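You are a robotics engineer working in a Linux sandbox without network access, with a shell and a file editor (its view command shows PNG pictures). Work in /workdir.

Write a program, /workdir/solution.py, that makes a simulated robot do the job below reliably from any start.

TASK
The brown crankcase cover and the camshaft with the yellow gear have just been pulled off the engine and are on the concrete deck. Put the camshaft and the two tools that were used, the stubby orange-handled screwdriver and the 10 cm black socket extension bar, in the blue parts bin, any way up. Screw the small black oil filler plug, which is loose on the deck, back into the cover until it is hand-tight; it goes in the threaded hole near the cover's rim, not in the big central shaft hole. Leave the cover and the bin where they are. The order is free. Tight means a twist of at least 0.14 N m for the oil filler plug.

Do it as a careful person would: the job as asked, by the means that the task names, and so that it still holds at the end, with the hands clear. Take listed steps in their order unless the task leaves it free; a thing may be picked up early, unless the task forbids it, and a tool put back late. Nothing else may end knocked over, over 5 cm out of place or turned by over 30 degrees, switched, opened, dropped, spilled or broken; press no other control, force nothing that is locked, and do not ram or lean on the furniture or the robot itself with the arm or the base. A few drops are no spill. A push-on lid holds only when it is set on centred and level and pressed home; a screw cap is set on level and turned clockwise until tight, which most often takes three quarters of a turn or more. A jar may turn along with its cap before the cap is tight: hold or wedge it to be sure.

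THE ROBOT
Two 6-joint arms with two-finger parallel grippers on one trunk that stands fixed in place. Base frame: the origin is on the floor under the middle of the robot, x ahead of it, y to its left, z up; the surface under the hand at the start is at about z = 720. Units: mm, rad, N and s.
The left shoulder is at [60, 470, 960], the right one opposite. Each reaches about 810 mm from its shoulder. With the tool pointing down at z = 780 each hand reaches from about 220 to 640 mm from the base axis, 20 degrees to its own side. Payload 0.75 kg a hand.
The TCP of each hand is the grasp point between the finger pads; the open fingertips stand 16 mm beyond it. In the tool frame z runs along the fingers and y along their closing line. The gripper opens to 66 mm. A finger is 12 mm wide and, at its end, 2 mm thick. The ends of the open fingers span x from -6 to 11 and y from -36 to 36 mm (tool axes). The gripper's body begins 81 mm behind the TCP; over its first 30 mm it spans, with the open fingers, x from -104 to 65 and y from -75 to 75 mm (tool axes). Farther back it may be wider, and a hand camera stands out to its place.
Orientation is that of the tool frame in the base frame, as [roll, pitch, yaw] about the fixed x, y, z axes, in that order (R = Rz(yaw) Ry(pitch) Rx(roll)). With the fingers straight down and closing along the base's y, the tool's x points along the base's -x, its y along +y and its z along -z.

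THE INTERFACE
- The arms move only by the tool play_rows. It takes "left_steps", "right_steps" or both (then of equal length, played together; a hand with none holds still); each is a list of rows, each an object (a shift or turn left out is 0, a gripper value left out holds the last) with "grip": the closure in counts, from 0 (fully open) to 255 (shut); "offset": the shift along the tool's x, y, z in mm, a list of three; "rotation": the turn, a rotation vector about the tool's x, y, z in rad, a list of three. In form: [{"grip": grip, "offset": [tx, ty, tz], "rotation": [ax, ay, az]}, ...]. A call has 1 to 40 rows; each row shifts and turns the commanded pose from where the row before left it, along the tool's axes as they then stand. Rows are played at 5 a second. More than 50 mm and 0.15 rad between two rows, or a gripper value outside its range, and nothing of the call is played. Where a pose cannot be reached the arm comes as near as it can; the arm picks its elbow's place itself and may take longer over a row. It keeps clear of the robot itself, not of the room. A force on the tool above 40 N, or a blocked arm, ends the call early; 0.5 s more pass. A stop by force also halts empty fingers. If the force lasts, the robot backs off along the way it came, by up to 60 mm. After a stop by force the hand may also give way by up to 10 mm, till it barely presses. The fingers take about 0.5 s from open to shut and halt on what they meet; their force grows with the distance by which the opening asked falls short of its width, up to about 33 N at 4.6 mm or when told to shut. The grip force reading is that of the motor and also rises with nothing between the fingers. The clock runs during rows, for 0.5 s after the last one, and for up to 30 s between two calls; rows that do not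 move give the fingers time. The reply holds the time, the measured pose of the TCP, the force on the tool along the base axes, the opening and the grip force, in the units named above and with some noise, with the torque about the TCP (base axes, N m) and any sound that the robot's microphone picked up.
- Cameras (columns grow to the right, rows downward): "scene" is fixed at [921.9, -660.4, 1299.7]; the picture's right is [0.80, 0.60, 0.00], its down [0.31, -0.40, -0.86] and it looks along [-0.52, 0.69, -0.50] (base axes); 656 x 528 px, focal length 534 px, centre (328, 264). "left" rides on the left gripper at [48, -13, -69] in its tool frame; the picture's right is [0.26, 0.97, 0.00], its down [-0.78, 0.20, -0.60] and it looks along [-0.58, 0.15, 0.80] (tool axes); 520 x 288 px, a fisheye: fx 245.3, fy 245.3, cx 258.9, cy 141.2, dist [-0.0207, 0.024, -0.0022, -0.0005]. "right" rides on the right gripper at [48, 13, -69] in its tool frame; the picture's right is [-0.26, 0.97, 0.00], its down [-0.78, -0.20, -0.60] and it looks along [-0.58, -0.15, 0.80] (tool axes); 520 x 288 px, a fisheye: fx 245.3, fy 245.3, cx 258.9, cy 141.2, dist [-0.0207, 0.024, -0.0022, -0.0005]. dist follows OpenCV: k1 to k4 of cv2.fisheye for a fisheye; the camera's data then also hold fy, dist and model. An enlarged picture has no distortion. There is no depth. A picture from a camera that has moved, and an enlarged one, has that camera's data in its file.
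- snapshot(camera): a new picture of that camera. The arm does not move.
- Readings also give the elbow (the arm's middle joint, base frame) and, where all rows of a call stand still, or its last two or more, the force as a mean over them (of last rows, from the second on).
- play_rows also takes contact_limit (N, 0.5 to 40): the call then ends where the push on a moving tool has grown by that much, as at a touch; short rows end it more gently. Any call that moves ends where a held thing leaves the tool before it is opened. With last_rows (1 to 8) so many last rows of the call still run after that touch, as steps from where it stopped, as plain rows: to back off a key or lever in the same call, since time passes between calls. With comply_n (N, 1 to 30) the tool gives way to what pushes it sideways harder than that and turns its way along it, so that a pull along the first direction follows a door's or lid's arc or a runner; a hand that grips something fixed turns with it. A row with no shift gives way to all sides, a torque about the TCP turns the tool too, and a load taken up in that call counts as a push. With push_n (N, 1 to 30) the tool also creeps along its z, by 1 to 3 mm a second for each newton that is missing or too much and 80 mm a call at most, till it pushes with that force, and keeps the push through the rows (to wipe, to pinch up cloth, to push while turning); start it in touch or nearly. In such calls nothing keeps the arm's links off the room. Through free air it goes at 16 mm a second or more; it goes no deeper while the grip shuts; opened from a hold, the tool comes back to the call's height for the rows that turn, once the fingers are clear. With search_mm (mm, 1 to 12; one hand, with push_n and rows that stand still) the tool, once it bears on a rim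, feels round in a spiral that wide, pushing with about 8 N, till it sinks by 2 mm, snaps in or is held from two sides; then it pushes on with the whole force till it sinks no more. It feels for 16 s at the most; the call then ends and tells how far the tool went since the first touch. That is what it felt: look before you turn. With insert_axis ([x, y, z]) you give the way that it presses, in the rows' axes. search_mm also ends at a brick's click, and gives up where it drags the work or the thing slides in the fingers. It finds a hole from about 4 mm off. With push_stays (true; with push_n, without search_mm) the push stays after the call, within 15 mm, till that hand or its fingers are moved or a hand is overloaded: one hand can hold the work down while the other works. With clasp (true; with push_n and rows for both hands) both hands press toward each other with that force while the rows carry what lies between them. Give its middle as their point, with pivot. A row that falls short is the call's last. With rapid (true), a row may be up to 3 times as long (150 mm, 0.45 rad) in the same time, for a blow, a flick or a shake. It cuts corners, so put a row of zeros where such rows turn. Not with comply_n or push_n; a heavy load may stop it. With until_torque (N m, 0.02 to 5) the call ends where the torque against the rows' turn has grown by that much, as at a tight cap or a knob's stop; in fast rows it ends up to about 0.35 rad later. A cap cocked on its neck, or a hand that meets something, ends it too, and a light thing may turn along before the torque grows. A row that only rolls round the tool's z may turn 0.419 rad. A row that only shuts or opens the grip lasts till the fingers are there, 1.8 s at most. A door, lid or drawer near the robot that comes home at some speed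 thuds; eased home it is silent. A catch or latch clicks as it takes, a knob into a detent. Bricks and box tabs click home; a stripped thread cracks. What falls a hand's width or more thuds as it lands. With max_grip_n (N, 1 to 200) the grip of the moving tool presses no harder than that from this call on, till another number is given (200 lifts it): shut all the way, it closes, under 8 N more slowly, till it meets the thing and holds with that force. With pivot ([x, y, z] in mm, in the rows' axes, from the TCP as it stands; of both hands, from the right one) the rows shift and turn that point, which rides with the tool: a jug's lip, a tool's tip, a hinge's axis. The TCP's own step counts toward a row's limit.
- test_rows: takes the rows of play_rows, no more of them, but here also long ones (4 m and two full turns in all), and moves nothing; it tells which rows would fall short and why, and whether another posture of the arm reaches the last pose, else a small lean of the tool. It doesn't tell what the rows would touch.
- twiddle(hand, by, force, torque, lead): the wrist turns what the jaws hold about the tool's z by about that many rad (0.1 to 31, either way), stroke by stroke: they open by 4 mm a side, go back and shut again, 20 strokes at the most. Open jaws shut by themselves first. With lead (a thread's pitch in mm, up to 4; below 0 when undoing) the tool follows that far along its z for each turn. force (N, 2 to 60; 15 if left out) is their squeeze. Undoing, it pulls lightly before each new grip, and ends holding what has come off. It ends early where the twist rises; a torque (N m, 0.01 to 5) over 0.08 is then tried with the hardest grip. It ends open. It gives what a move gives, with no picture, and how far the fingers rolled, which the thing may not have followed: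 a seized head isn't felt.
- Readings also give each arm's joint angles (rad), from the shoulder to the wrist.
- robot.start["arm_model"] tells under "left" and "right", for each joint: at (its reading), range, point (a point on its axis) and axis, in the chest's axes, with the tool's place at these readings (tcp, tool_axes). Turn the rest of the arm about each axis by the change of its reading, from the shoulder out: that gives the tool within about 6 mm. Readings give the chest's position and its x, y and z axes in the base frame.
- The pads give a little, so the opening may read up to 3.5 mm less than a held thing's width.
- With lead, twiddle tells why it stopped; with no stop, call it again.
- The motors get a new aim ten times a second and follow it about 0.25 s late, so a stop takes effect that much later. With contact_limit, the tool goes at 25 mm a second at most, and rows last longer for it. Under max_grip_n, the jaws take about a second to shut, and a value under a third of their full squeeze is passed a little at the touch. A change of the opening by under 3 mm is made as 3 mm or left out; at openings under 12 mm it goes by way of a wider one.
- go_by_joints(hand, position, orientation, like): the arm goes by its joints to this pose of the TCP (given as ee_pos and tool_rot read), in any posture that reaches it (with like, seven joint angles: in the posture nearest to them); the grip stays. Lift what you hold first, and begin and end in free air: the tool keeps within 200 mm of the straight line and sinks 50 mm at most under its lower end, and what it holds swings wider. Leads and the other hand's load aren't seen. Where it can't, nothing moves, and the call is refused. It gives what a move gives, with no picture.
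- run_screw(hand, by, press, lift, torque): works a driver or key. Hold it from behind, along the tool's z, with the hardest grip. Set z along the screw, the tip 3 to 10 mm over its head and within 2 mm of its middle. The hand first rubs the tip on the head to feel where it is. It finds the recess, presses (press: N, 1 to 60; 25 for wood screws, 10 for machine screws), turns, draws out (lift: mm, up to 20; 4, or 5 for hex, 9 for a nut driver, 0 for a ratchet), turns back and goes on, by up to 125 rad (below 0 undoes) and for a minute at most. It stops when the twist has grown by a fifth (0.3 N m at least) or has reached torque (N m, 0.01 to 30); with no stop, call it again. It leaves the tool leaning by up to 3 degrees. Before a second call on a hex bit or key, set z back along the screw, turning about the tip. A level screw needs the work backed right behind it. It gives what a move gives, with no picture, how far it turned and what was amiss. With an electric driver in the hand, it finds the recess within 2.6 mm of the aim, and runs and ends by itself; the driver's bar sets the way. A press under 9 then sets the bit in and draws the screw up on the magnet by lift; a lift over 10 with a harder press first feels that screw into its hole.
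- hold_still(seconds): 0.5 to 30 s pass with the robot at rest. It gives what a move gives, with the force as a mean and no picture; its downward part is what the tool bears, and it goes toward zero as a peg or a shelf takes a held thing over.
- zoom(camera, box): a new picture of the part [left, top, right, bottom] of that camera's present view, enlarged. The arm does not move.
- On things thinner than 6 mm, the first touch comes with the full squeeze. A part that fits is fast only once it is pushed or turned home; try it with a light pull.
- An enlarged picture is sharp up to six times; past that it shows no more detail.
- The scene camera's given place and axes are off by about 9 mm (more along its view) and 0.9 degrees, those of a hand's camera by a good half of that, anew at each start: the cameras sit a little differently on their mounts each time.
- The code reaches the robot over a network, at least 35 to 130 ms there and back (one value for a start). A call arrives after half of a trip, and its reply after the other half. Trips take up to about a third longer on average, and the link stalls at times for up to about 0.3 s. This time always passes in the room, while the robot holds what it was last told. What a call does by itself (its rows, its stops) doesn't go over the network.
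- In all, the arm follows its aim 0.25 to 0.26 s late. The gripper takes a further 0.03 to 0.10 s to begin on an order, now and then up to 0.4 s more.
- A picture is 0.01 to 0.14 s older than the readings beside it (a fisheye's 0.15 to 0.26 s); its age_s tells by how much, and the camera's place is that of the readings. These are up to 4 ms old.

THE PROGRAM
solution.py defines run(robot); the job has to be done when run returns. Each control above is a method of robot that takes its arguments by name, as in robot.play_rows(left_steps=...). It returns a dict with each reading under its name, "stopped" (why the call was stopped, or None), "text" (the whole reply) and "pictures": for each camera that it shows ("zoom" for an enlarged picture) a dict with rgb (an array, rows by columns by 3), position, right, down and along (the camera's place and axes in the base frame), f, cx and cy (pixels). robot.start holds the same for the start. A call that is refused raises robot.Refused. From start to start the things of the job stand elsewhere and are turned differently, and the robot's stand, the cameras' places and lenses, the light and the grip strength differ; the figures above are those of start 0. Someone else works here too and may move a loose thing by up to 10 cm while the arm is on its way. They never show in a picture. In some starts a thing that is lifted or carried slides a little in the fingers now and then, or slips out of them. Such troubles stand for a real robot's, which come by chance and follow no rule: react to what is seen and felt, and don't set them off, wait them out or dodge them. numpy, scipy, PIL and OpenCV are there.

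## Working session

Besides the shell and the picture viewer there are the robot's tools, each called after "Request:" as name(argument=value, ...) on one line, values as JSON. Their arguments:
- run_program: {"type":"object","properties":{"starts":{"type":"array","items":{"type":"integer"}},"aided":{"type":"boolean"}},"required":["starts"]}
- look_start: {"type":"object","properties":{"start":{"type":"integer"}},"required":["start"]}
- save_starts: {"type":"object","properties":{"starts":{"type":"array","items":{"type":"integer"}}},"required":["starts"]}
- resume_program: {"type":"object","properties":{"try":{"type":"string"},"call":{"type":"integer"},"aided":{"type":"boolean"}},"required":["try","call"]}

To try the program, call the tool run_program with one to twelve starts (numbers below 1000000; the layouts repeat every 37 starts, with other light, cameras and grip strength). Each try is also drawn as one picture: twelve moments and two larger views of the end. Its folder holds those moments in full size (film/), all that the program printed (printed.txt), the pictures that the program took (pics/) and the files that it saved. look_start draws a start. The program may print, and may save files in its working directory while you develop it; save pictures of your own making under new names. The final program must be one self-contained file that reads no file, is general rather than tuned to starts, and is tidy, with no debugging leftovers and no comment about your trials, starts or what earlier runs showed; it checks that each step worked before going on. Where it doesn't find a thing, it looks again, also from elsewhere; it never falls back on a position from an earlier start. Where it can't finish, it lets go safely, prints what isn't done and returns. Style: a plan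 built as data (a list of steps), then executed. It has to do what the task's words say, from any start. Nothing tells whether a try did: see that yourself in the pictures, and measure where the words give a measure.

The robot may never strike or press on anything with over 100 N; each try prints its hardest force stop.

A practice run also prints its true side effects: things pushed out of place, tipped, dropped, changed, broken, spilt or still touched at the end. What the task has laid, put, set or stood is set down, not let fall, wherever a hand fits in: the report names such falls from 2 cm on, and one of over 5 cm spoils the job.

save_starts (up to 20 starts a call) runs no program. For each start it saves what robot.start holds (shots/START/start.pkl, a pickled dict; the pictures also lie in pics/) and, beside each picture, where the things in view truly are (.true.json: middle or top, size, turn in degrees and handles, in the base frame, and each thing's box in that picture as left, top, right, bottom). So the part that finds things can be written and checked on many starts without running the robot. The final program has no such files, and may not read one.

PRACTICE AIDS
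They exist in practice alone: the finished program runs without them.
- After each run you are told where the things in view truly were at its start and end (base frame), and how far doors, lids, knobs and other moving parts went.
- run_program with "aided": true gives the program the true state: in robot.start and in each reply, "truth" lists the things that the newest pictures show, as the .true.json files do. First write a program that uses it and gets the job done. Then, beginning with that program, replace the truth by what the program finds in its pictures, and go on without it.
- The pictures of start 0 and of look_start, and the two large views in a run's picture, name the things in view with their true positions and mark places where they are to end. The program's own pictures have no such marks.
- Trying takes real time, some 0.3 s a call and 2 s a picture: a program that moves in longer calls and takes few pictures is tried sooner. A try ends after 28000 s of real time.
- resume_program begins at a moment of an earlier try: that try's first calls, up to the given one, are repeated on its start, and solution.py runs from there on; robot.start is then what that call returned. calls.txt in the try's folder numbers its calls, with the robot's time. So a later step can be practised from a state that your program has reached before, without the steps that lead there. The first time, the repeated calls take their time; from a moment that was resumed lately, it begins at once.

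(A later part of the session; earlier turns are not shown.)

```bash
cd /workdir && cmp solution.py final_v3.py && echo same && wc -l solution.py && export OMP_NUM_THREADS=1 OPENBLAS_NUM_THREADS=1 && cat endv.py && python3 endv.py 052 && ls -la v/end.png
```

```text
same
1847 solution.py
import sys,glob,cv2,numpy as np
rows=[]
for d in sorted(glob.glob(f'runs/{sys.argv[1]}_start*')):
    f=cv2.imread(d+'/film.png'); a=f[600:1000,70:570]
    a=cv2.resize(a,(350,280),interpolation=cv2.INTER_AREA)
    Z=sorted(glob.glob(d+'/pics/*_zoom.png'),key=lambda p:int(p.split('/')[-1].split('_')[0]))
    z=cv2.imread(Z[-4]); z=(255*(z/255.)**0.7).astype(np.uint8); z=cv2.resize(z,(280,280),interpolation=cv2.INTER_AREA)
    im=np.hstack([a,z]); cv2.putText(im,d.split('start')[1],(4,20),0,0.7,(0,255,255),2); rows.append(im)
rows+=[0*rows[0]]*(len(rows)%2)
cv2.imwrite('v/end.png',np.vstack([np.hstack(rows[i:i+2]) for i in range(0,len(rows),2)]))
-rw-r--r-- 1 agent agent 2102912 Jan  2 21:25 v/end.png
```

View /workdir/v/end.png

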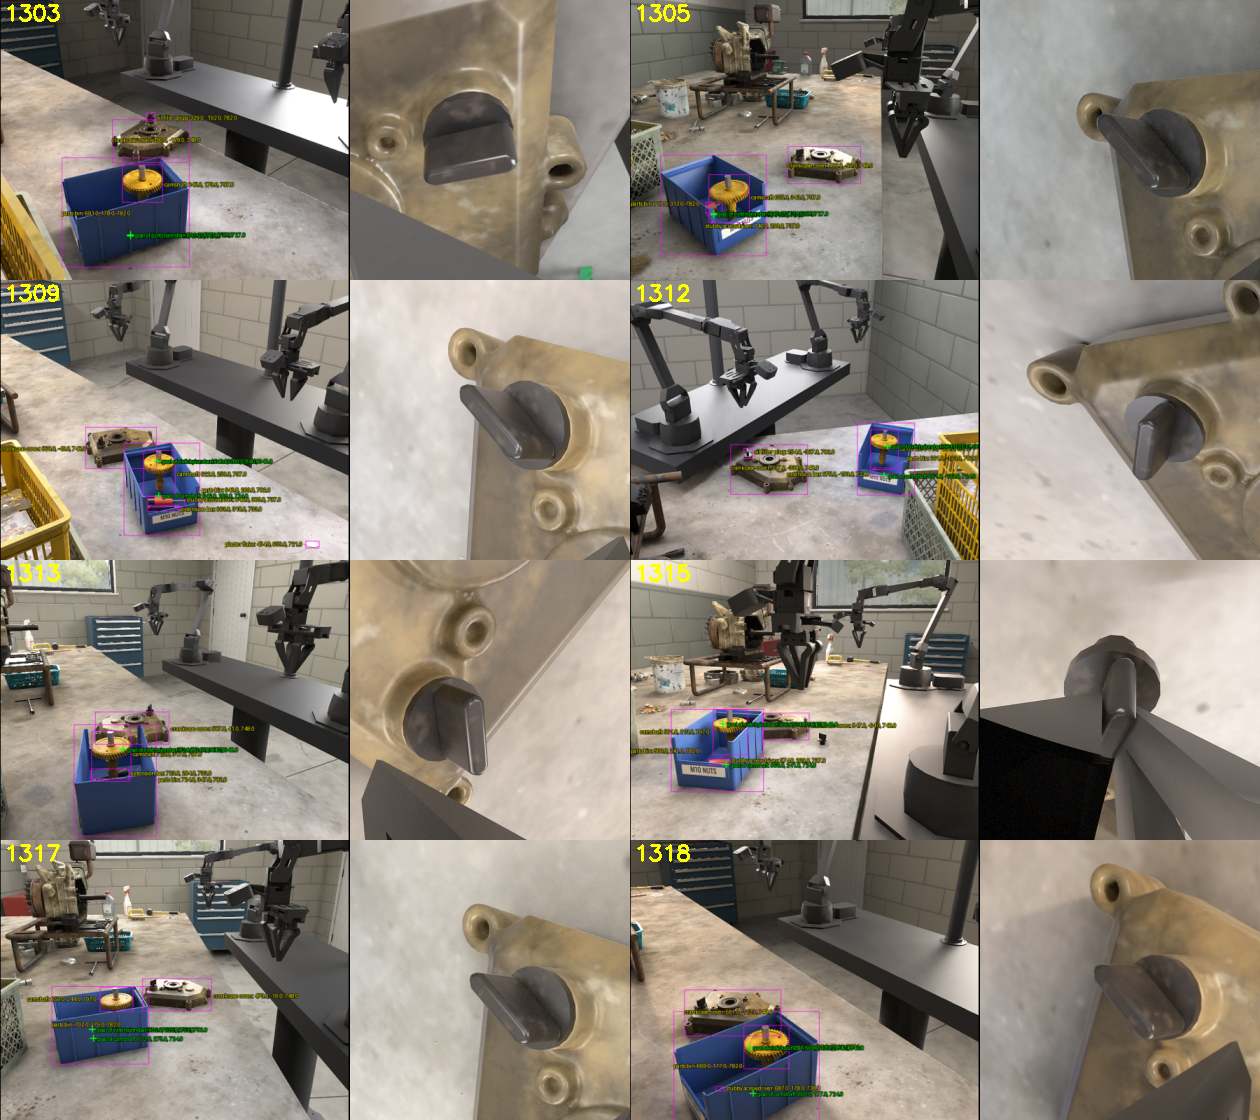

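```bash
cd /workdir && wc -l src/*.py && cat src/g_steps.py
```

```text
   280 src/a_geom.py
   235 src/b_arm.py
   171 src/c_vision.py
   182 src/d_things.py
   189 src/e_space.py
   221 src/f_cell.py
   518 src/g_steps.py
    68 src/h_run.py
    29 src/x_cell.py
    86 src/x_dbg.py
    29 src/x_exp1.py
     4 src/x_exp10.py
    14 src/x_exp11.py
     8 src/x_exp12.py
    10 src/x_exp13.py
    20 src/x_exp14.py
    17 src/x_exp15.py
    12 src/x_exp16.py
    12 src/x_exp17.py
    41 src/x_exp2.py
     8 src/x_exp3.py
    12 src/x_exp4.py
    12 src/x_exp5.py
     7 src/x_exp6.py
     8 src/x_exp7.py
    25 src/x_exp8.py
    31 src/x_exp9.py
     0 src/x_none.py
    13 src/x_res.py
  2262 total


# ---------------------------------------------------------------- picking and placing

def bin_site(cell, thing):
    tub = cell.things["bin"]
    return Site(tub.pose.shifted(BIN_FLOOR * UP), BIN_AREA, (0, 45) if thing.upright else (0, -45), False, tub)


def hole_site(cell, _):
    cover = cell.things["cover"]
    return Site(cover.pose.shifted(THREAD_START * UP), (0, 0), (0, 0), True, cover)


def deck_site(cell, goal):
    """Free deck from where the arm that is nearest to the goal can take a thing any way round."""
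    side = 1 if goal.spot.p[1] > 0 else -1
    return Site(Pose([430, 0, DECK]), (200, 420), (-60, 200 * side), goal.upright, None, cell.deck)


def best_move(cell, thing, site, arms):
    """The best move by any of the arms; it is sought again while no easy one has turned up."""
    near = [arm for arm in arms
            if max(np.linalg.norm((point - arm.shoulder)[:2]) for point in (thing.centre, site.spot.p)) < 790]
    moves = []
    for _ in range(3):
        moves += filter(None, [plan_move(arm, thing, site, cell.bodies(thing)) for arm in near])
        if any(move.cost < 14 for move in moves):
            break
    return min(moves, key=lambda move: move.cost, default=None)


def hover_for(cell, arm, grasp):
    """A pose short of the grasp, with room round it, from which the camera sees the thing."""
    options = [grasp.shifted(up * UP - back * grasp.R[:, 2])
               for up, back in ((25, 45), (50, 45), (60, 20), (85, 45), (120, 45))]
    options = [pose for pose in options if arm.joints_for(pose) is not None] or options
    return options[np.argmax(np.minimum(cell.room(arm, options), 15))]


def pick(cell, thing, move):
    """Look at the thing from close by, take it and see that it is held."""
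    arm, before, width = move.arm, thing.pose, thing.hold.width
    station = before.inverse()(move.grasp([PAD_MIDDLE, 0, 8])) * UP
    cell.make_way(arm)
    arm.grip(max(width + 18, 40))
    cell.travel(arm, hover_for(cell, arm, move.grasp))
    cell.rest()
    if not cell.confirm(thing, [arm.look(thing.centre, thing.radius + 20)]):
        raise Trouble(f"the {thing.name} is no longer where it was")
    swing = 0.0 if thing.hold.spin > 1 else turn_vector(thing.pose.R @ before.R.T)[2]
    grasp = move.grasp.turned(swing * UP, before(station)).shifted(thing.pose(station) - before(station))
    arm.grip(width + 18)
    arm.follow([grasp.shifted(32 * UP), grasp.shifted(20 * UP)])
    arm.settle(grasp.shifted(20 * UP), 2.5, tries=3)
    arm.follow([grasp], pace=6)
    arm.settle(grasp, 1.5)
    trace("at grasp", arm.hand, arm.pose.p - grasp.p, "lean", np.degrees(np.arccos(-grasp.R[2, 2])).round())
    arm.grip(0)
    if abs(arm.opening - width) > 5:
        thing.lost = True
        arm.grip(width + 18)
        raise Trouble(f"the fingers did not close on the {thing.name} as planned")
    held = arm.pose.inverse() @ thing.pose
    arm.load, arm.held = thing, held.shifted(held(station) * (0, -1, 0))
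    arm.follow([grasp.shifted(30 * UP)], pace=8)
    cell.check_load(arm)


def mouth_of(holder):
    """The layer, middle and radius of what takes a thing: the bin, or the cover's filler hole."""
    points = holder.pose(np.vstack(holder.layers[0][1]))
    return holder.layers[:1], points.mean(0), np.linalg.norm(points - points.mean(0), axis=1).max()


def glance(cell, arm, holder):
    """Tell whether the holder is in its place, as far as the hand sees it from where it is."""
    layers, middle, radius = mouth_of(holder)
    views = [arm.look(middle, radius + 15)]
    return not in_view(views, layers, holder.pose) or cell.confirm(holder, views, layers)


def sight(cell, arm, holder):
    """Measure the holder's place from several sides."""
    for _ in range(2):
        layers, middle, radius = mouth_of(holder)
        if cell.confirm(holder, cell.views_of(arm, middle, radius + 7, 70 + 0.55 * radius, 3), layers):
            return
        cell.find(holder)
    raise Trouble(f"the {holder.name} could not be measured")


def carry_over(cell, arm, site_for):
    """Bring the load over its site and give the pose that sets it down, or None if there is none."""
    thing, sighted = arm.load, False
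    for _ in range(5):
        site = site_for(cell, thing)
        move = best_move(cell, thing, site, [arm])
        if move is None:
            return None
        cell.travel(arm, move.place.shifted(clearing_height(site) * UP))
        foot = (move.place @ arm.held)(thing.corners)[:, 2].min()
        slid = cell.check_load(arm)
        if site.holder and not sighted and not glance(cell, arm, site.holder):
            sight(cell, arm, site.holder)
            sighted = True
        elif slid < 4:
            sag = foot - (move.place @ arm.held)(thing.corners)[:, 2].min()
            return move.place.shifted(site_for(cell, thing).spot.p - site.spot.p + sag * UP)
    raise Trouble(f"the {thing.name} keeps sliding in the fingers")


def let_go(cell, arm, place, site):
    """Open the fingers where the load now is and draw the hand up from the place."""
    thing = arm.load
    thing.pose, arm.load = arm.pose @ arm.held, None
    if not thing.upright:
        thing.pose = thing.set_down(yaw_turn(heading(thing.pose.R[:, 2])) @ thing.rests[-1].R,
                                    np.r_[thing.centre[:2], site.spot.p[2]])
    arm.grip(arm.opening + 13)
    cell.rest()
    arm.follow([place.shifted(25 * UP)], pace=8, free=False)
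    arm.follow([place.shifted(clearing_height(site) * UP)])


def set_down(cell, arm, place, site):
    """Lower the load till it bears on the site, as far as the hand has room, and let go of it."""
    spare = Space(cell.bodies()).hand_gaps(place, arm.opening + 13).min() - LEAST_ROOM
    arm.follow([place.shifted(15 * UP)], pace=15)
    arm.settle(place.shifted(15 * UP), 2.5, tries=3)
    arm.follow([place.shifted(-np.clip(spare, 1, 2 if arm.load.upright else 6) * UP)], pace=4, free=False)
    trace("at place", arm.pose.p - place.p, "spare", round(spare), "lean", np.degrees(np.arccos(-place.R[2, 2])).round(), "foot, middle", (place @ arm.held)(arm.load.corners)[:, 2].min().round() - site.spot.p[2].round(), (place @ arm.held)(arm.load.middle)[2].round() - site.spot.p[2].round())
    let_go(cell, arm, place, site)


def put_on_deck(cell, arm, site):
    thing, place = arm.load, carry_over(cell, arm, lambda *_: site)
    if place is None:
        raise Trouble(f"no free place for the {thing.name}")
    set_down(cell, arm, place, site)
    cell.find(thing)


def bring(cell, thing, site_for):
    """Take the thing over its site, by way of the deck if no one grip will do.

    Gives the arm and the pose that sets the thing down.
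    """
    for _ in range(4):
        arm = next((arm for arm in cell.arms if arm.load is thing), None)
        site = site_for(cell, thing)
        direct = thing.upright or not site.upright
        if arm is None:
            move = best_move(cell, thing, site, cell.arms) if direct else None
            direct, move = bool(move), move or best_move(cell, thing, deck_site(cell, site), cell.arms)
            if move is None:
                thing.lost = True
                raise Trouble(f"no hand can take the {thing.name} where it lies")
            arm = move.arm
            pick(cell, thing, move)
        cell.make_way(arm)
        place = carry_over(cell, arm, site_for) if direct else None
        if place:
            return arm, place
        put_on_deck(cell, arm, deck_site(cell, site))
    raise Trouble(f"no way was found to take the {thing.name} to its place")


# ---------------------------------------------------------------- screwing

# The plug's foot enters the hole by one edge, is pushed to the wall and righted. For each stage:
# its tilt, its place toward the low edge and over the rim, and the pace.
ENTRY = [(0.21, -2.5, 6, 8), (0.21, -2.5, -1, 2), (0.21, 4, -4, 1.5), (0.0, 0, -10, 5)]
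# Ways to tilt it, from the way the hand leans; best is sideways and not away from the shoulder.
ENTRY_WAYS = np.radians(range(-135, 181, 45))
FORK = (0, 0, 12)   # the middle of the pads' hold on the tab, in the tool frame
ROLL_END, ROLL_STEP = 2.95, 0.22
LIGHT_SQUEEZE, STALL_TWIST = 6, 0.31
STEEP_LEAN, CREEP_PER_ROLL = np.radians(37), 4.0
FIRM_STROKE = np.radians([3, 6, 9, 12])
TIGHT_TWIST, STANDS_FAST, TURNED_ALONG = 0.3, np.radians(2.5), np.radians(3)
SEATED = 2.0


def enter_hole(cell, arm, place, way):
    """Slip the held plug into the hole with its low edge this way; gives the last pose if it went in."""
    foot, rim = arm.held.p, cell.things["cover"].pose(BOSS_TOP * UP)
    upright = place.turned(cross((place @ arm.held).R[:, 2], UP), place(foot))
    low, space = level(heading(place.R[:, 2]) + way), Space(cell.bodies())
    give = (np.linalg.norm((rim - arm.shoulder)[:2]) / 170) ** 2   # the arm is stiff near its base

    def pose_for(tilt, along, up):
        spot = rim + along * low + up * UP
        return upright.shifted(spot - upright(foot)).turned(tilt * cross(UP, low), spot)

    def height():
        return arm.pose(foot)[2] - rim[2]

    poses = [pose_for(*stage[:3]) for stage in ENTRY]
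    if any(arm.joints_for(pose, extra=-0.1) is None or space.hand_gaps(pose, arm.opening).min() < 3 for pose in poses):
        return None
    arm.follow(poses[:1], ENTRY[0][3])
    arm.settle(poses[0], 1.0, foot)
    for tilt, along, up, pace in ENTRY[1:] + 4 * ENTRY[-1:]:
        depth = max(up, min(height(), 1) - give)
        arm.follow([pose_for(tilt, along, depth)], pace, free=False)
        trace("  stage", round(depth, 1), arm.pose(foot) - rim, arm.reading("ft_force"))
        if depth == ENTRY[-1][2]:
            break
    trace("entry", np.degrees(way), arm.pose(foot) - rim, "lean", np.degrees(np.arccos(-place.R[2, 2])).round(), truth(cell))
    if height() < -4:
        return poses[-1]
    arm.follow([poses[-1].shifted(32 * UP)], pace=5)
    cell.check_load(arm)
    if not glance(cell, arm, cell.things["cover"]):
        raise Trouble("the filler hole is not where it was")
    return None


def fit_plug(views, plug, cover):
    """The pose of the plug, straight or askew in the hole, and the share of its head's outline found."""
    head = [("grey", plug.body[1:])]

    def best_fit(height, tilts, freedom):
        return max((fit_outline(views, head, Pose(cover.pose(height * UP), turn(tilt) @ yaw_turn(yaw)),
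                                [6, 6, 4, freedom, freedom, 0.5], 7)
                    for tilt in tilts for yaw in np.arange(0, np.pi, 0.4)), key=lambda fit: fit[1])

    straight = best_fit(THREAD_END + 2, [np.zeros(3)], 0.01)
    if straight[1] > 0.85:
        return straight
    askew = best_fit(BOSS_TOP - 5, [0.3 * level(way) for way in np.arange(4) * np.pi / 2], 0.2)
    trace("  askew", round(straight[1], 2), round(askew[1], 2), np.degrees(np.arccos(askew[0].R[2, 2])).round())
    return askew if askew[1] > straight[1] + 0.08 else straight


def plug_in_hole(cell):
    plug = cell.things["plug"]
    place = cell.things["cover"].pose.inverse()(plug.pose.p)
    return (not plug.lost and plug.pose.R[2, 2] > 0.99 and np.hypot(*place[:2]) < 5
            and THREAD_END - 4 < place[2] < (THREAD_START + BOSS_TOP) / 2)


def sight_plug(cell, arm):
    """Look for the plug at the hole; tells whether it stands straight in it."""
    plug, cover = cell.things["plug"], cell.things["cover"]
    for again in (False, True):
        if again:
            cell.find(cover)
        views = cell.views_of(arm, cover.pose((BOSS_TOP + 15) * UP), 24, 70, 3, slant=0.65)
        pose, share = fit_plug(views, plug, cover)
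        trace("plug", round(share, 2), "yaw", np.degrees(heading(pose.R[:, 0])).round(), pose.p - cover.pose.p - THREAD_END * UP, truth(cell))
        plug.lost = share < 0.65
        if not plug.lost:
            plug.pose = pose
            if pose.R[2, 2] > 0.99 and pose.p[2] < cover.pose.p[2] + THREAD_START + 3:
                cover.pose = cover.pose.shifted((pose.p - cover.pose.p) * (1, 1, 0))
            break
    return plug_in_hole(cell)


def straddle(plug, lean, lean_to, depth, height):
    """Tool pose astride the tab: its axis crosses the plug's at a height over the flange."""
    z = pointing_down(plug.pose.p, 0.0, lean, lean_to).R[:, 2]
    y = unit(cross(plug.pose.R[:, 0], z))
    y = y * np.sign(cross(y, z) @ -level(lean_to))
    return Pose(plug.pose((FLANGE_TOP + height) * UP) + (depth - FINGER_END) * z, np.c_[cross(y, z), y, z])


def drawn_back(tool):
    return tool.shifted(-24 * tool.R[:, 2])


def can_approach(arm, tool):
    return arm.joints_for(drawn_back(tool), extra=0.05) is not None


def span_on_tab(tool):
    """The opening that the tab takes up; it grows as the closing line slants."""
    return TAB_THICKNESS + 1.5 + 12 * abs(tool.R[2, 1])


def engage(cell, arm, tool, force):
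    """Slip the fingers over the tab and shut them."""
    cell.make_way(arm)
    arm.grip(span_on_tab(tool) + 12)
    cell.travel(arm, drawn_back(tool))
    arm.settle(drawn_back(tool), 2.0, tries=3)
    cell.things["plug"].lost = True
    arm.follow([tool], pace=5)
    arm.settle(tool, 1.0, FORK, tries=8)
    trace("engaged", arm.pose([0, 0, 12]) - tool([0, 0, 12]), "lean", np.degrees(np.arccos(min(1, -tool.R[2, 2]))).round(), "skew", round(tool.R[2, 1], 2))
    if np.linalg.norm(arm.pose(FORK) - tool(FORK)) > 4.5:
        raise Trouble("the fingers did not get over the plug's tab")
    arm.bear_down(0.35)
    arm.grip(0, force)


def disengage(cell, arm):
    """Let go of the tab, draw back and see that the plug stands in its hole."""
    arm.grip(max(span_on_tab(arm.pose), arm.opening) + 9)
    if arm.adrift:
        arm.jump(arm.q)
    arm.follow([drawn_back(arm.pose)], pace=6, free=False)
    if not sight_plug(cell, arm):
        raise Trouble("the plug has come out of its hole")


def room_on_tab(space, tools):
    return min(space.hand_gaps(tool, span_on_tab(tool) + 2, landing=0.0).min() for tool in tools)


def wrist_rolls(cell, arm):
    """Ways to roll the wrist astride the tab by up to half a turn: each one's cost and joint angles.

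    A roll ends where the next one can start with the closing line level.
    """
    plug, clockwise = cell.things["plug"], -arm.side * ROLL_JOINT
    space, leans = Space(cell.bodies(plug)), np.radians(range(0, 60, 2))
    for lean, lean_to, flip in itertools.product(leans, (arm.bearing(plug.centre), np.pi), (0, np.pi)):
        tool = straddle(plug, lean, lean_to, 8.5 - 7.5 * lean, 12 + 2 * lean).nudged([0, 0, 0, 0, 0, flip])
        q = arm.joints_for(tool, extra=0.15)
        if q is not None:
            first = (q @ clockwise + ROLL_END + 0.25) % np.pi - ROLL_END - 0.25
            for start, end, drawback in ((max(first, -ROLL_END), 0.35, 0), (first + np.pi, ROLL_END, 3)):
                angles = np.linspace(start, end, max(int((end - start) / ROLL_STEP) + 2, 1))
                rolls = [q + (angle - q @ clockwise) * clockwise for angle in angles]
                room = room_on_tab(space, map(arm.tool_at, rolls))
                if room > LEAST_ROOM and end - start > 0.3 and can_approach(arm, arm.tool_at(rolls[0])):
                    yield 12 * lean + drawback - min(room, 10) - 8 * min(q[2], 1), rolls


def best_roll(cell, arms):
    options = [(cost, arm, rolls) for arm in arms for cost, rolls in wrist_rolls(cell, arm)]
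    if not options:
        raise Trouble("no hand can get at the plug")
    return min(options, key=lambda option: option[0])[1:]


def leans_steeply(tool):
    return -tool.R[2, 2] < np.cos(STEEP_LEAN)


def turned_since(thing, before):
    """The clockwise turn of a thing, up to a quarter of a turn either way."""
    return wrap(heading(before.R[:, 0]) - heading(thing.pose.R[:, 0]), np.pi)


def draw_cover_back(cell, arm):
    """The squeeze of a leaning hand makes the cover creep away in each roll; draw it back by the plug."""
    cover, away = cell.things["cover"], level(heading(arm.pose.R[:, 2]))
    seen = min((cover.pose.p - cover.first_pose.p) @ away, 10)
    if seen + CREEP_PER_ROLL > 3:
        arm.grip(0, 20)
        trace("drawing back", round(seen + CREEP_PER_ROLL, 1), arm.pose(FORK), truth(cell))
        arm.follow([arm.pose.shifted(-(seen + CREEP_PER_ROLL) * away)], pace=2, free=False)
        trace("drawn back", arm.pose(FORK), truth(cell))
        cover.pose = cover.pose.shifted(-seen * away)


def spin_plug(cell, arm):
    """Run the plug in by one roll of the wrist; tells whether it stopped following.

    The fingers squeeze the tab lightly and work as a universal joint, so the hand may lean.
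    A plug that stands fast prises them apart.
    """
    plug = cell.things["plug"]
    before, (_, rolls) = plug.pose, best_roll(cell, [arm])
    engage(cell, arm, arm.tool_at(rolls[0]), LIGHT_SQUEEZE)
    tips, twists = arm.pose(FORK), [0.0]
    for step in np.diff(rolls, axis=0):
        stopped = arm.play([arm.aim + step / 2, arm.aim + step, arm.aim + step])
        twists.append(arm.twist)
        stalled = arm.opening > span_on_tab(arm.pose) + 2.7 or min(twists[-2:]) > STALL_TWIST
        trace("  spin", round(arm.q[5], 1), "tw", round(arm.twist, 2), "w", round(arm.opening - span_on_tab(arm.pose), 1), arm.pose([0, 0, 12]) - tips, truth(cell))
        if stopped or stalled or arm.opening < 3 or np.linalg.norm(arm.pose(FORK) - tips) > 8:
            break
    else:
        if len(rolls) > 7 and leans_steeply(arm.pose):
            draw_cover_back(cell, arm)
    rolled = abs((arm.q - rolls[0]) @ ROLL_JOINT)
    disengage(cell, arm)
    return stalled or (0.6 < rolled < 2.5 and abs(turned_since(plug, before)) < 0.15)


def firm_grip(cell, arm):
    """A tool pose on the tab, as square to it as can be, from which a firm stroke can be made."""
    plug, options = cell.things["plug"], []
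    for lean, aside in itertools.product(np.radians(range(0, 64, 3)), np.radians(range(0, 360, 10))):
        lean_to = heading(plug.pose.R[:, 0]) + aside
        skew = abs(straddle(plug, lean, lean_to, 0, 0).R[2, 1])
        tool = straddle(plug, lean, lean_to, 7 - 7 * skew, 3 + 7 * np.cos(lean) + 8.5 * np.sin(lean))
        for tool in (tool, tool.nudged([0, 0, 0, 0, 0, np.pi])):
            ends = (tool, tool.turned(-FIRM_STROKE[-1] * UP, plug.pose.p))
            options.append((max(strain(arm, end) for end in ends) + 60 * skew + tool.R[2, 0], ends))
    space = Space(cell.bodies(plug))
    for _, ends in sorted(options, key=lambda option: option[0]):
        reached = all(arm.joints_for(end, extra=0.15) is not None for end in ends) and can_approach(arm, ends[0])
        if reached and room_on_tab(space, ends) > LEAST_ROOM:
            return ends[0]
    raise Trouble(f"the {arm.hand} arm cannot get a firm grip on the plug")


def firm_stroke(cell, arm, tool):
    """Turn the plug a short way about its own axis with the full grip; gives the twist if it felt tight.

    The twist is read in two ways and the lower counts. A slanted grip adds to it, so it needs more.
    """
    axis, needed = cell.things["plug"].pose.p, TIGHT_TWIST + min(0.4 * abs(tool.R[2, 1]), 0.12)
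    engage(cell, arm, tool, 200)
    grasp = arm.pose
    for angle in FIRM_STROKE[1:] if leans_steeply(tool) else FIRM_STROKE:
        arm.follow([grasp.turned(-angle * UP, axis).shifted(-UP)], pace=5, free=False)
        cell.rest()
        twist = min(arm.twist / -grasp.R[2, 2], arm.reading("moment")[2])
        trace("  tighten", np.degrees(angle).round(), np.degrees(turn_vector(arm.pose.R @ grasp.R.T)), "T", round(arm.twist / -grasp.R[2, 2], 2), "M", arm.reading("moment"), "w", arm.opening, truth(cell))
        if twist > needed:
            break
    disengage(cell, arm)
    return twist if twist > needed else None


def tighten_plug(cell, arm, most_slant):
    """Make firm strokes till the plug turns no further, though it feels tight or takes the heavy cover along."""
    plug, cover = cell.things["plug"], cell.things["cover"]
    cell.find(cover)
    for _ in range(4):
        tool, plug_before, cover_before = firm_grip(cell, arm), plug.pose, cover.pose
        if abs(tool.R[2, 1]) > most_slant:
            break
        twist = firm_stroke(cell, arm, tool)
        cell.find(cover)
        along = turned_since(cover, cover_before)
        gained = turned_since(plug, plug_before) - along
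        trace("  cover turned", np.degrees([along, turned_since(plug, plug_before)]), cover.pose.p - cover_before.p, truth(cell))
        if -2 * STANDS_FAST < gained < STANDS_FAST and (twist or along > TURNED_ALONG):
            print(f"The plug stands fast against {twist:.2f} N m." if twist else "The plug takes the cover along.")
            return True
    return False


# ---------------------------------------------------------------- steps

def survey(cell):
    """Calibrate both arms on the deck's texture and find the things."""
    views = cell.sweep(SURVEY)
    errors = calibrate({arm.hand: arm.chain for arm in cell.arms}, views)
    for arm in cell.arms:
        arm.errors = errors[arm.hand]
    for poses in ([], FURTHER_SURVEY):
        views += cell.sweep(poses)
        if all([cell.recognise(thing, views) for thing in cell.things.values() if thing.lost]):
            break
    feet = np.vstack([thing.pose(thing.corners) for thing in cell.things.values() if thing.pose] or [NOTHING])
    if len(feet):
        cell.deck = ConvexHull(feet[feet[:, 2] < DECK + 10, :2]).equations + (0, 0, 25)


def make_sure_of(cell, *names):
    for name in names:
        if cell.things[name].lost:
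            cell.find(cell.things[name])


def put_in_bin(cell, name):
    make_sure_of(cell, "bin", name)
    thing = cell.things[name]
    if cell.in_bin(thing):
        return
    arm, place = bring(cell, thing, bin_site)
    set_down(cell, arm, place, bin_site(cell, thing))
    if not cell.look_in_bin(thing):
        cell.recognise(thing, cell.sweep(SURVEY[::2]))
    if not cell.in_bin(thing):
        raise Trouble(f"the {name} did not stay in the bin")


def insert_plug(cell):
    plug, cover = cell.things["plug"], cell.things["cover"]
    make_sure_of(cell, "cover")
    holder = next((arm for arm in cell.arms if arm.load is plug), None)
    at_hole = plug.pose and not holder and np.linalg.norm((plug.centre - cover.pose.p)[:2]) < 50
    if at_hole and (plug_in_hole(cell) or sight_plug(cell, cell.nearest_arm(cover.pose.p))):
        return
    if plug.lost or not at_hole:
        make_sure_of(cell, "plug")
        sight(cell, holder or cell.nearest_arm(cover.pose.p), cover)
    arm, place = bring(cell, plug, hole_site)
    askew = heading(place.R[:, 2]) - arm.bearing(place.p)
    for way in sorted(ENTRY_WAYS, key=lambda way: abs(abs(way) - np.pi / 2) + 0.7 * np.cos(askew + way)):
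        home = enter_hole(cell, arm, place, way)
        if home:
            let_go(cell, arm, home, hole_site(cell, plug))
            if not sight_plug(cell, arm):
                raise Trouble("the plug does not stand straight in its hole")
            return
    raise Trouble("the plug did not go into its hole")


def screw_plug(cell):
    insert_plug(cell)
    plug, cover = cell.things["plug"], cell.things["cover"]
    arm, _ = best_roll(cell, cell.arms)
    if arm is not cell.nearest_arm(plug.centre) and not sight_plug(cell, arm):
        raise Trouble("the plug is not in its hole")
    stalls = 0
    for _ in range(14):
        stalls = stalls + 1 if spin_plug(cell, arm) else 0
        if stalls and tighten_plug(cell, arm, most_slant=0.3 * stalls):
            if plug.pose.p[2] > cover.pose.p[2] + THREAD_END + SEATED:
                raise Trouble("the plug binds before it is seated")
            return
    raise Trouble("the plug did not come tight")


def clear_hands(cell):
    for arm in cell.arms:
        cell.park(arm)
```

```bash
cd /workdir && cat src/b_arm.py src/h_run.py
```

```text
# ---------------------------------------------------------------- arms

WIDE_BOX = [80, 0, 440, 150]
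FULL_OPENING = 66.0
JOINT_PACE = np.array([0.045, 0.045, 0.06, 0.09, 0.09, 0.12])
SETTLING = np.diag([1, 1, 0.6, 70, 70, 40])
SHOULDER_JOINT, ROLL_JOINT = np.eye(6)[[1, 5]]
PLATE_FRONT, PLATE_HEIGHTS = 182.0, (880.0, 912.0)


def joint_line(start, end):
    return np.linspace(start, end, int(np.abs((end - start) / JOINT_PACE).max()) + 2)[1:]


class Arm:
    """One arm, moved in calibrated coordinates with its joints' friction allowed for."""

    def __init__(self, cell, hand):
        self.cell, self.robot, self.hand = cell, cell.robot, hand
        self.side = 1 if hand == "left" else -1
        self.chain = Chain(cell.robot.start, hand)
        self.errors = np.zeros(len(ERROR_SPREAD))
        self.lens = cell.robot.start["pictures"][hand]
        axes = np.c_[self.lens["right"], self.lens["down"], self.lens["along"]]
        self.mount = self.read_pose().inverse() @ Pose(self.lens["position"], axes)
        self.drift, self.stickiness = np.zeros(6), np.ones(6)
        self.aim, self.adrift = self.q, True
        self.least_bend = 0.6
        self.load = self.held = None

    def reading(self, name):
        return self.cell.state[f"{self.hand}_{name}"]

    def read_pose(self):
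        return Pose(self.reading("ee_pos"), Rotation.from_euler("xyz", self.reading("tool_rot")).as_matrix())

    @property
    def q(self):
        """Joint angles, refined by the tool's pose, which is read more finely."""
        return self.chain.inverse(self.read_pose(), np.array(self.reading("joint angles"))[Chain.JOINTS])[0]

    @property
    def shoulder(self):
        return self.chain.shoulder + self.errors[6:9]

    @property
    def pose(self):
        return self.tool_at(self.q)

    @property
    def twist(self):
        """Torque against a clockwise roll of the hand."""
        return -np.dot(self.reading("moment"), self.pose.R[:, 2])

    @property
    def opening(self):
        return self.reading("grip_width")

    def tool_at(self, q):
        return true_foot(self.chain, self.errors) @ self.chain.forward(q + self.errors[:6])

    def camera_at(self, tool):
        return (tool @ self.mount).nudged(self.errors[11:])

    def bearing(self, point):
        return heading(point - self.shoulder)

    def joints_for(self, goal, near=None, extra=0.0):
        """Joint readings that put the tool at the goal with the elbow bent this much extra, or None."""
        if near is None:
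            out = self.bearing(goal.p)
            roll = wrap(heading(goal.R[:, 1]) - np.pi / 2 - out)
            near = np.array([-self.side * out, 0.4, 1.3, 0.0, 1.2, self.side * roll])
        goal = true_foot(self.chain, self.errors).inverse() @ goal
        q, miss = self.chain.inverse(goal, near + self.errors[:6])
        q, spare = q - self.errors[:6], 0.036 + 0.06 * extra
        inside = np.all((q > self.chain.limits[:, 0] + spare) & (q < self.chain.limits[:, 1] - spare))
        return q if miss < 0.1 and inside and q[2] > self.least_bend + extra and q[4] > 3 * spare else None

    def reach(self, goal, near=None, extra=0.0):
        q = self.joints_for(goal, near, extra)
        if q is None:
            raise Trouble(f"the {self.hand} arm cannot reach {goal.p.round()}")
        return q

    def band(self, q):
        """Middle and half width of the range in which a joint's aim leaves it at rest."""
        wrist = self.chain.links(q)[1][4]
        stretch = np.linalg.norm((wrist - self.chain.shoulder)[:2]) / 100 - 4.5
        middle = np.array([0.5, -21.5 - 5.6 * stretch, -6, 0, 0, 1])
        half = np.array([2.5, 18 + 2 * stretch, 6, 2, 3.5, 3])
        return 1e-3 * middle + self.drift, 1e-3 * half * self.stickiness

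    def aim_for(self, q, slack):
        """The aim that holds the joints at q; slack is -1 or 1 for a joint that moves."""
        middle, half = self.band(q)
        return q + middle + half * slack

    def learn(self, slack):
        """Correct the band from how far the joints that have just moved trail their aim."""
        middle, half = self.band(self.q)
        surprise = np.where(np.abs(slack) == 1, np.clip(self.aim - self.q - middle - half * slack, -0.01, 0.01), 0)
        self.drift += 0.4 * surprise
        self.stickiness = np.clip(self.stickiness * (1 + 0.15 * slack * surprise / half), 0.4, 2.5)

    def jump(self, q):
        """Go by the joints, through free air; this also ties the robot's commanded pose to the aim."""
        self.aim = self.aim_for(q, np.clip((q - self.q) / 0.02, -1, 1))
        pose = self.chain.forward(self.aim)
        self.adrift = bool(self.cell.call("go_by_joints", hand=self.hand, position=pose.p.tolist(),
                                          orientation=Rotation.from_matrix(pose.R).as_euler("xyz").tolist(),
                                          like=np.insert(self.aim, 2, 0.0).tolist()))

    def play(self, aims):
        """Play rows that lead through the given joint aims; tells why they were stopped."""
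        rows, last = [], self.chain.forward(self.aim)
        for aim in aims:
            start, end = last, self.chain.forward(aim)
            shift, angle = start.gap(end)
            parts = int(max(shift / 45, angle / 0.14)) + 1
            for k in range(parts):
                pose = start.toward(end, (k + 1) / parts)
                step = last.inverse() @ pose
                rows.append({"offset": step.p.tolist(), "rotation": turn_vector(step.R).tolist()})
                last = pose
        self.aim = aims[-1]
        for first in range(0, len(rows), 40):
            stopped = self.cell.call("play_rows", **{f"{self.hand}_steps": rows[first:first + 40]})
            if stopped:
                self.aim, self.adrift = self.q, True
                return stopped
        return None

    def lead(self, path, free=True):
        """Lead the joints along a path of joint angles; free tells that nothing is touched."""
        q, aims = self.q, []
        middle, half = self.band(q)
        slack = np.clip((self.aim - q - middle) / half, -1, 1)
        for ahead in path:
            slack, q = np.clip(slack + (ahead - q) / 0.0015, -1, 1), ahead
            aims.append(self.aim_for(q, slack))
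        stopped = self.play(aims + aims[-1:])
        if stopped:
            if self.q[2] < self.least_bend + 0.4:   # in a stretched arm, friction alone can read as a hard push
                self.least_bend = min(self.least_bend + 0.08, 0.84)
            raise Trouble(f"the {self.hand} arm was stopped: {stopped}")
        if free:
            self.learn(slack * (np.abs(path[-1] - path[max(-len(path), -4)]) > 0.005))

    def line(self, q, goals, pace):
        """Joint angles from q along straight lines through the goals, pace mm apart."""
        path, last = [q], self.tool_at(q)
        for goal in goals:
            shift, angle = last.gap(goal)
            parts = int(max(shift, 200 * angle) / pace) + 1
            for k in range(parts):
                path.append(self.reach(last.toward(goal, (k + 1) / parts), path[-1], extra=-0.3))
            last = goal
        return path[1:]

    def follow(self, goals, pace=20.0, free=True):
        self.lead(self.line(self.q, goals, pace), free)

    def ways_up(self, q):
        """Paths that raise the hand from q, straight up or by the shoulder; the first one stays put."""
        ways = [[q]]
        for angle, height in ((0.15, 60), (0.3, 130), (0.5, 200)):
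            if q[1] - angle > self.chain.limits[1, 0] + 0.07:
                ways.append([q, *joint_line(q, q - angle * SHOULDER_JOINT)])
            with contextlib.suppress(Trouble):
                ways.append([q, *self.line(q, [self.tool_at(q).shifted(height * UP)], 20.0)])
        return ways

    def bear_down(self, share):
        """Take the strain off the joints, so that they do not creep, but for a light push down by the shoulder."""
        self.play([self.aim_for(self.q, share * SHOULDER_JOINT)] * 2)

    def settle(self, goal, tolerance=1.0, tip=(0, 0, 0), tries=4):
        """Work a point of the tool onto its goal, moving as few joints as will do; each try asks for less."""
        for tried in range(tries):
            pose, (_, points, axes) = self.pose, self.chain.links(self.q + self.errors[:6])
            error = SETTLING @ np.r_[goal(tip) - pose(tip), turn_vector(goal.R @ pose.R.T)]
            if np.linalg.norm(error) < tolerance * (1 + 0.25 * tried):
                return
            J = SETTLING @ np.vstack([np.cross(axes, pose(tip) - points).T, axes.T])
            options = []
            for moving in itertools.product((0.0, 1.0), repeat=6):
                step = np.linalg.lstsq(J * moving, error, rcond=None)[0] * moving
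                jitter = 0.0017 * np.linalg.norm(J * moving)
                options.append((np.hypot(np.linalg.norm(J @ step - error), jitter) + 20 * np.abs(step).max(), step))
            step = min(options[1:], key=lambda option: option[0])[1]
            middle, half = self.band(self.q)
            way = np.sign(step)
            lag = np.maximum(way * (self.aim - self.q - middle), 0.8 * half)
            self.play([np.where(way == 0, self.aim, self.q + step + middle + way * lag)] * 2)

    def grip(self, opening, force=200):
        """Set the fingers; a stop halts them, so the order is then given again."""
        rows = [{"grip": int(round(255 * (1 - opening / FULL_OPENING)))}]
        for _ in range(3):
            if not self.cell.call("play_rows", **{f"{self.hand}_steps": rows}, max_grip_n=force):
                return
            self.jump(self.q)

    def in_the_way(self, with_load=True):
        """The parts, in the tool frame, that block the camera's view."""
        return fingers(self.opening) + [self.held(part) for part in (self.load.body if self.load and with_load else [])]

    def visible(self, groups):
        """For each group of points in the tool frame, the share that the camera sees."""
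        view = View(self.lens)
        view.pose = self.camera_at(Pose([0, 0, 0]))
        return view.sample(1 - draw_parts(view, self.in_the_way()), groups, cv2.INTER_NEAREST).mean(1)

    def look(self, target=None, radius=0.0, at_load=False):
        """A wide view, or an enlarged one of a ball round the target."""
        box = WIDE_BOX
        if target is not None:
            local = self.camera_at(self.pose).inverse()(target)
            angle = np.arctan2(np.hypot(*local[:2]), local[2])
            middle = self.lens["f"] * angle * unit(local[:2]) + [self.lens["cx"], self.lens["cy"]]
            half = max(self.lens["f"] * np.arctan(radius / np.linalg.norm(local)), 35)
            size = self.lens["rgb"].shape[1::-1]
            box = np.r_[np.clip(middle - half, 0, np.subtract(size, 20)), np.clip(middle + half, 20, size)]
        reply = self.robot.zoom(camera=self.hand, box=[int(edge) for edge in box])
        view = View(reply["pictures"]["zoom"], self.hand, self.q)
        view.pose = true_camera(self.chain, self.errors, view)
        hidden = draw_parts(view, map(self.pose, self.in_the_way(not at_load)))
        pixels = np.dstack(np.indices(hidden.shape)[::-1])
        for z in PLATE_HEIGHTS:
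            hidden |= (view.pose.p[2] > z) & (view.on_plane(pixels, z)[..., 0] < PLATE_FRONT)
        view.clear = 1 - cv2.dilate(hidden, np.ones((5, 5)))
        return view


# ---------------------------------------------------------------- the plan

Step = namedtuple("Step", "aim action arguments", defaults=((),))
PLAN = [
    Step("survey the deck", survey),
    Step("put the extension bar in the bin", put_in_bin, ("bar",)),
    Step("put the screwdriver in the bin", put_in_bin, ("screwdriver",)),
    Step("put the camshaft in the bin", put_in_bin, ("camshaft",)),
    Step("set the filler plug in its hole", insert_plug),
    Step("screw the filler plug tight", screw_plug),
    Step("move the hands clear", clear_hands),
]
ATTEMPTS = 5


def attempt(cell, action, *arguments):
    """Run an action; gives what went wrong, or None."""
    try:
        action(cell, *arguments)
    except (Trouble, cell.robot.Refused) as trouble:
        return trouble
    return None


def back_off(cell, arm):
    """Draw a low hand straight up, so that what follows starts in free air."""
    loaded = cell.feel_load(arm)
    if arm.pose.p[2] < DECK + 180:
        if not loaded:
            arm.grip(min(arm.opening + 12, FULL_OPENING))
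        arm.jump(arm.q)
        ways = [arm.pose.shifted(height * UP) for height in (140, 90, 60, 30)]
        arm.follow([next((way for way in ways if arm.joints_for(way) is not None), drawn_back(arm.pose))], pace=10)


def unload(cell, arm):
    """Set down what the hand still holds: on free deck, or else straight below."""
    if arm.load:
        attempt(cell, put_on_deck, arm, deck_site(cell, Site(arm.pose, (0, 0), (0, 0))))
    if arm.load:
        height = arm.pose(arm.held(arm.load.corners))[:, 2].min() - DECK
        attempt(cell, lambda _: arm.follow([arm.pose.shifted(-height * UP)], pace=5, free=False))
        arm.load.lost, arm.load = True, None
        attempt(cell, back_off, arm)


def run(robot):
    cell, undone = Cell(robot), []
    for step in PLAN:
        for _ in range(ATTEMPTS):
            trouble = attempt(cell, step.action, *step.arguments)
            if trouble is None:
                print(f"Done: {step.aim}.")
                break
            print(f"Trouble ({step.aim}): {trouble}.")
            for arm in cell.arms:
                attempt(cell, back_off, arm)
        else:
            undone.append(step.aim)
            for arm in cell.arms:
                unload(cell, arm)
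            if step.action is survey:
                undone = [step.aim for step in PLAN]
                break
        trace("STEP", step.aim, checkpoint(cell, PLAN.index(step)))
    print("NOT done: " + "; ".join(undone) + "." if undone else "The job is done.")
```

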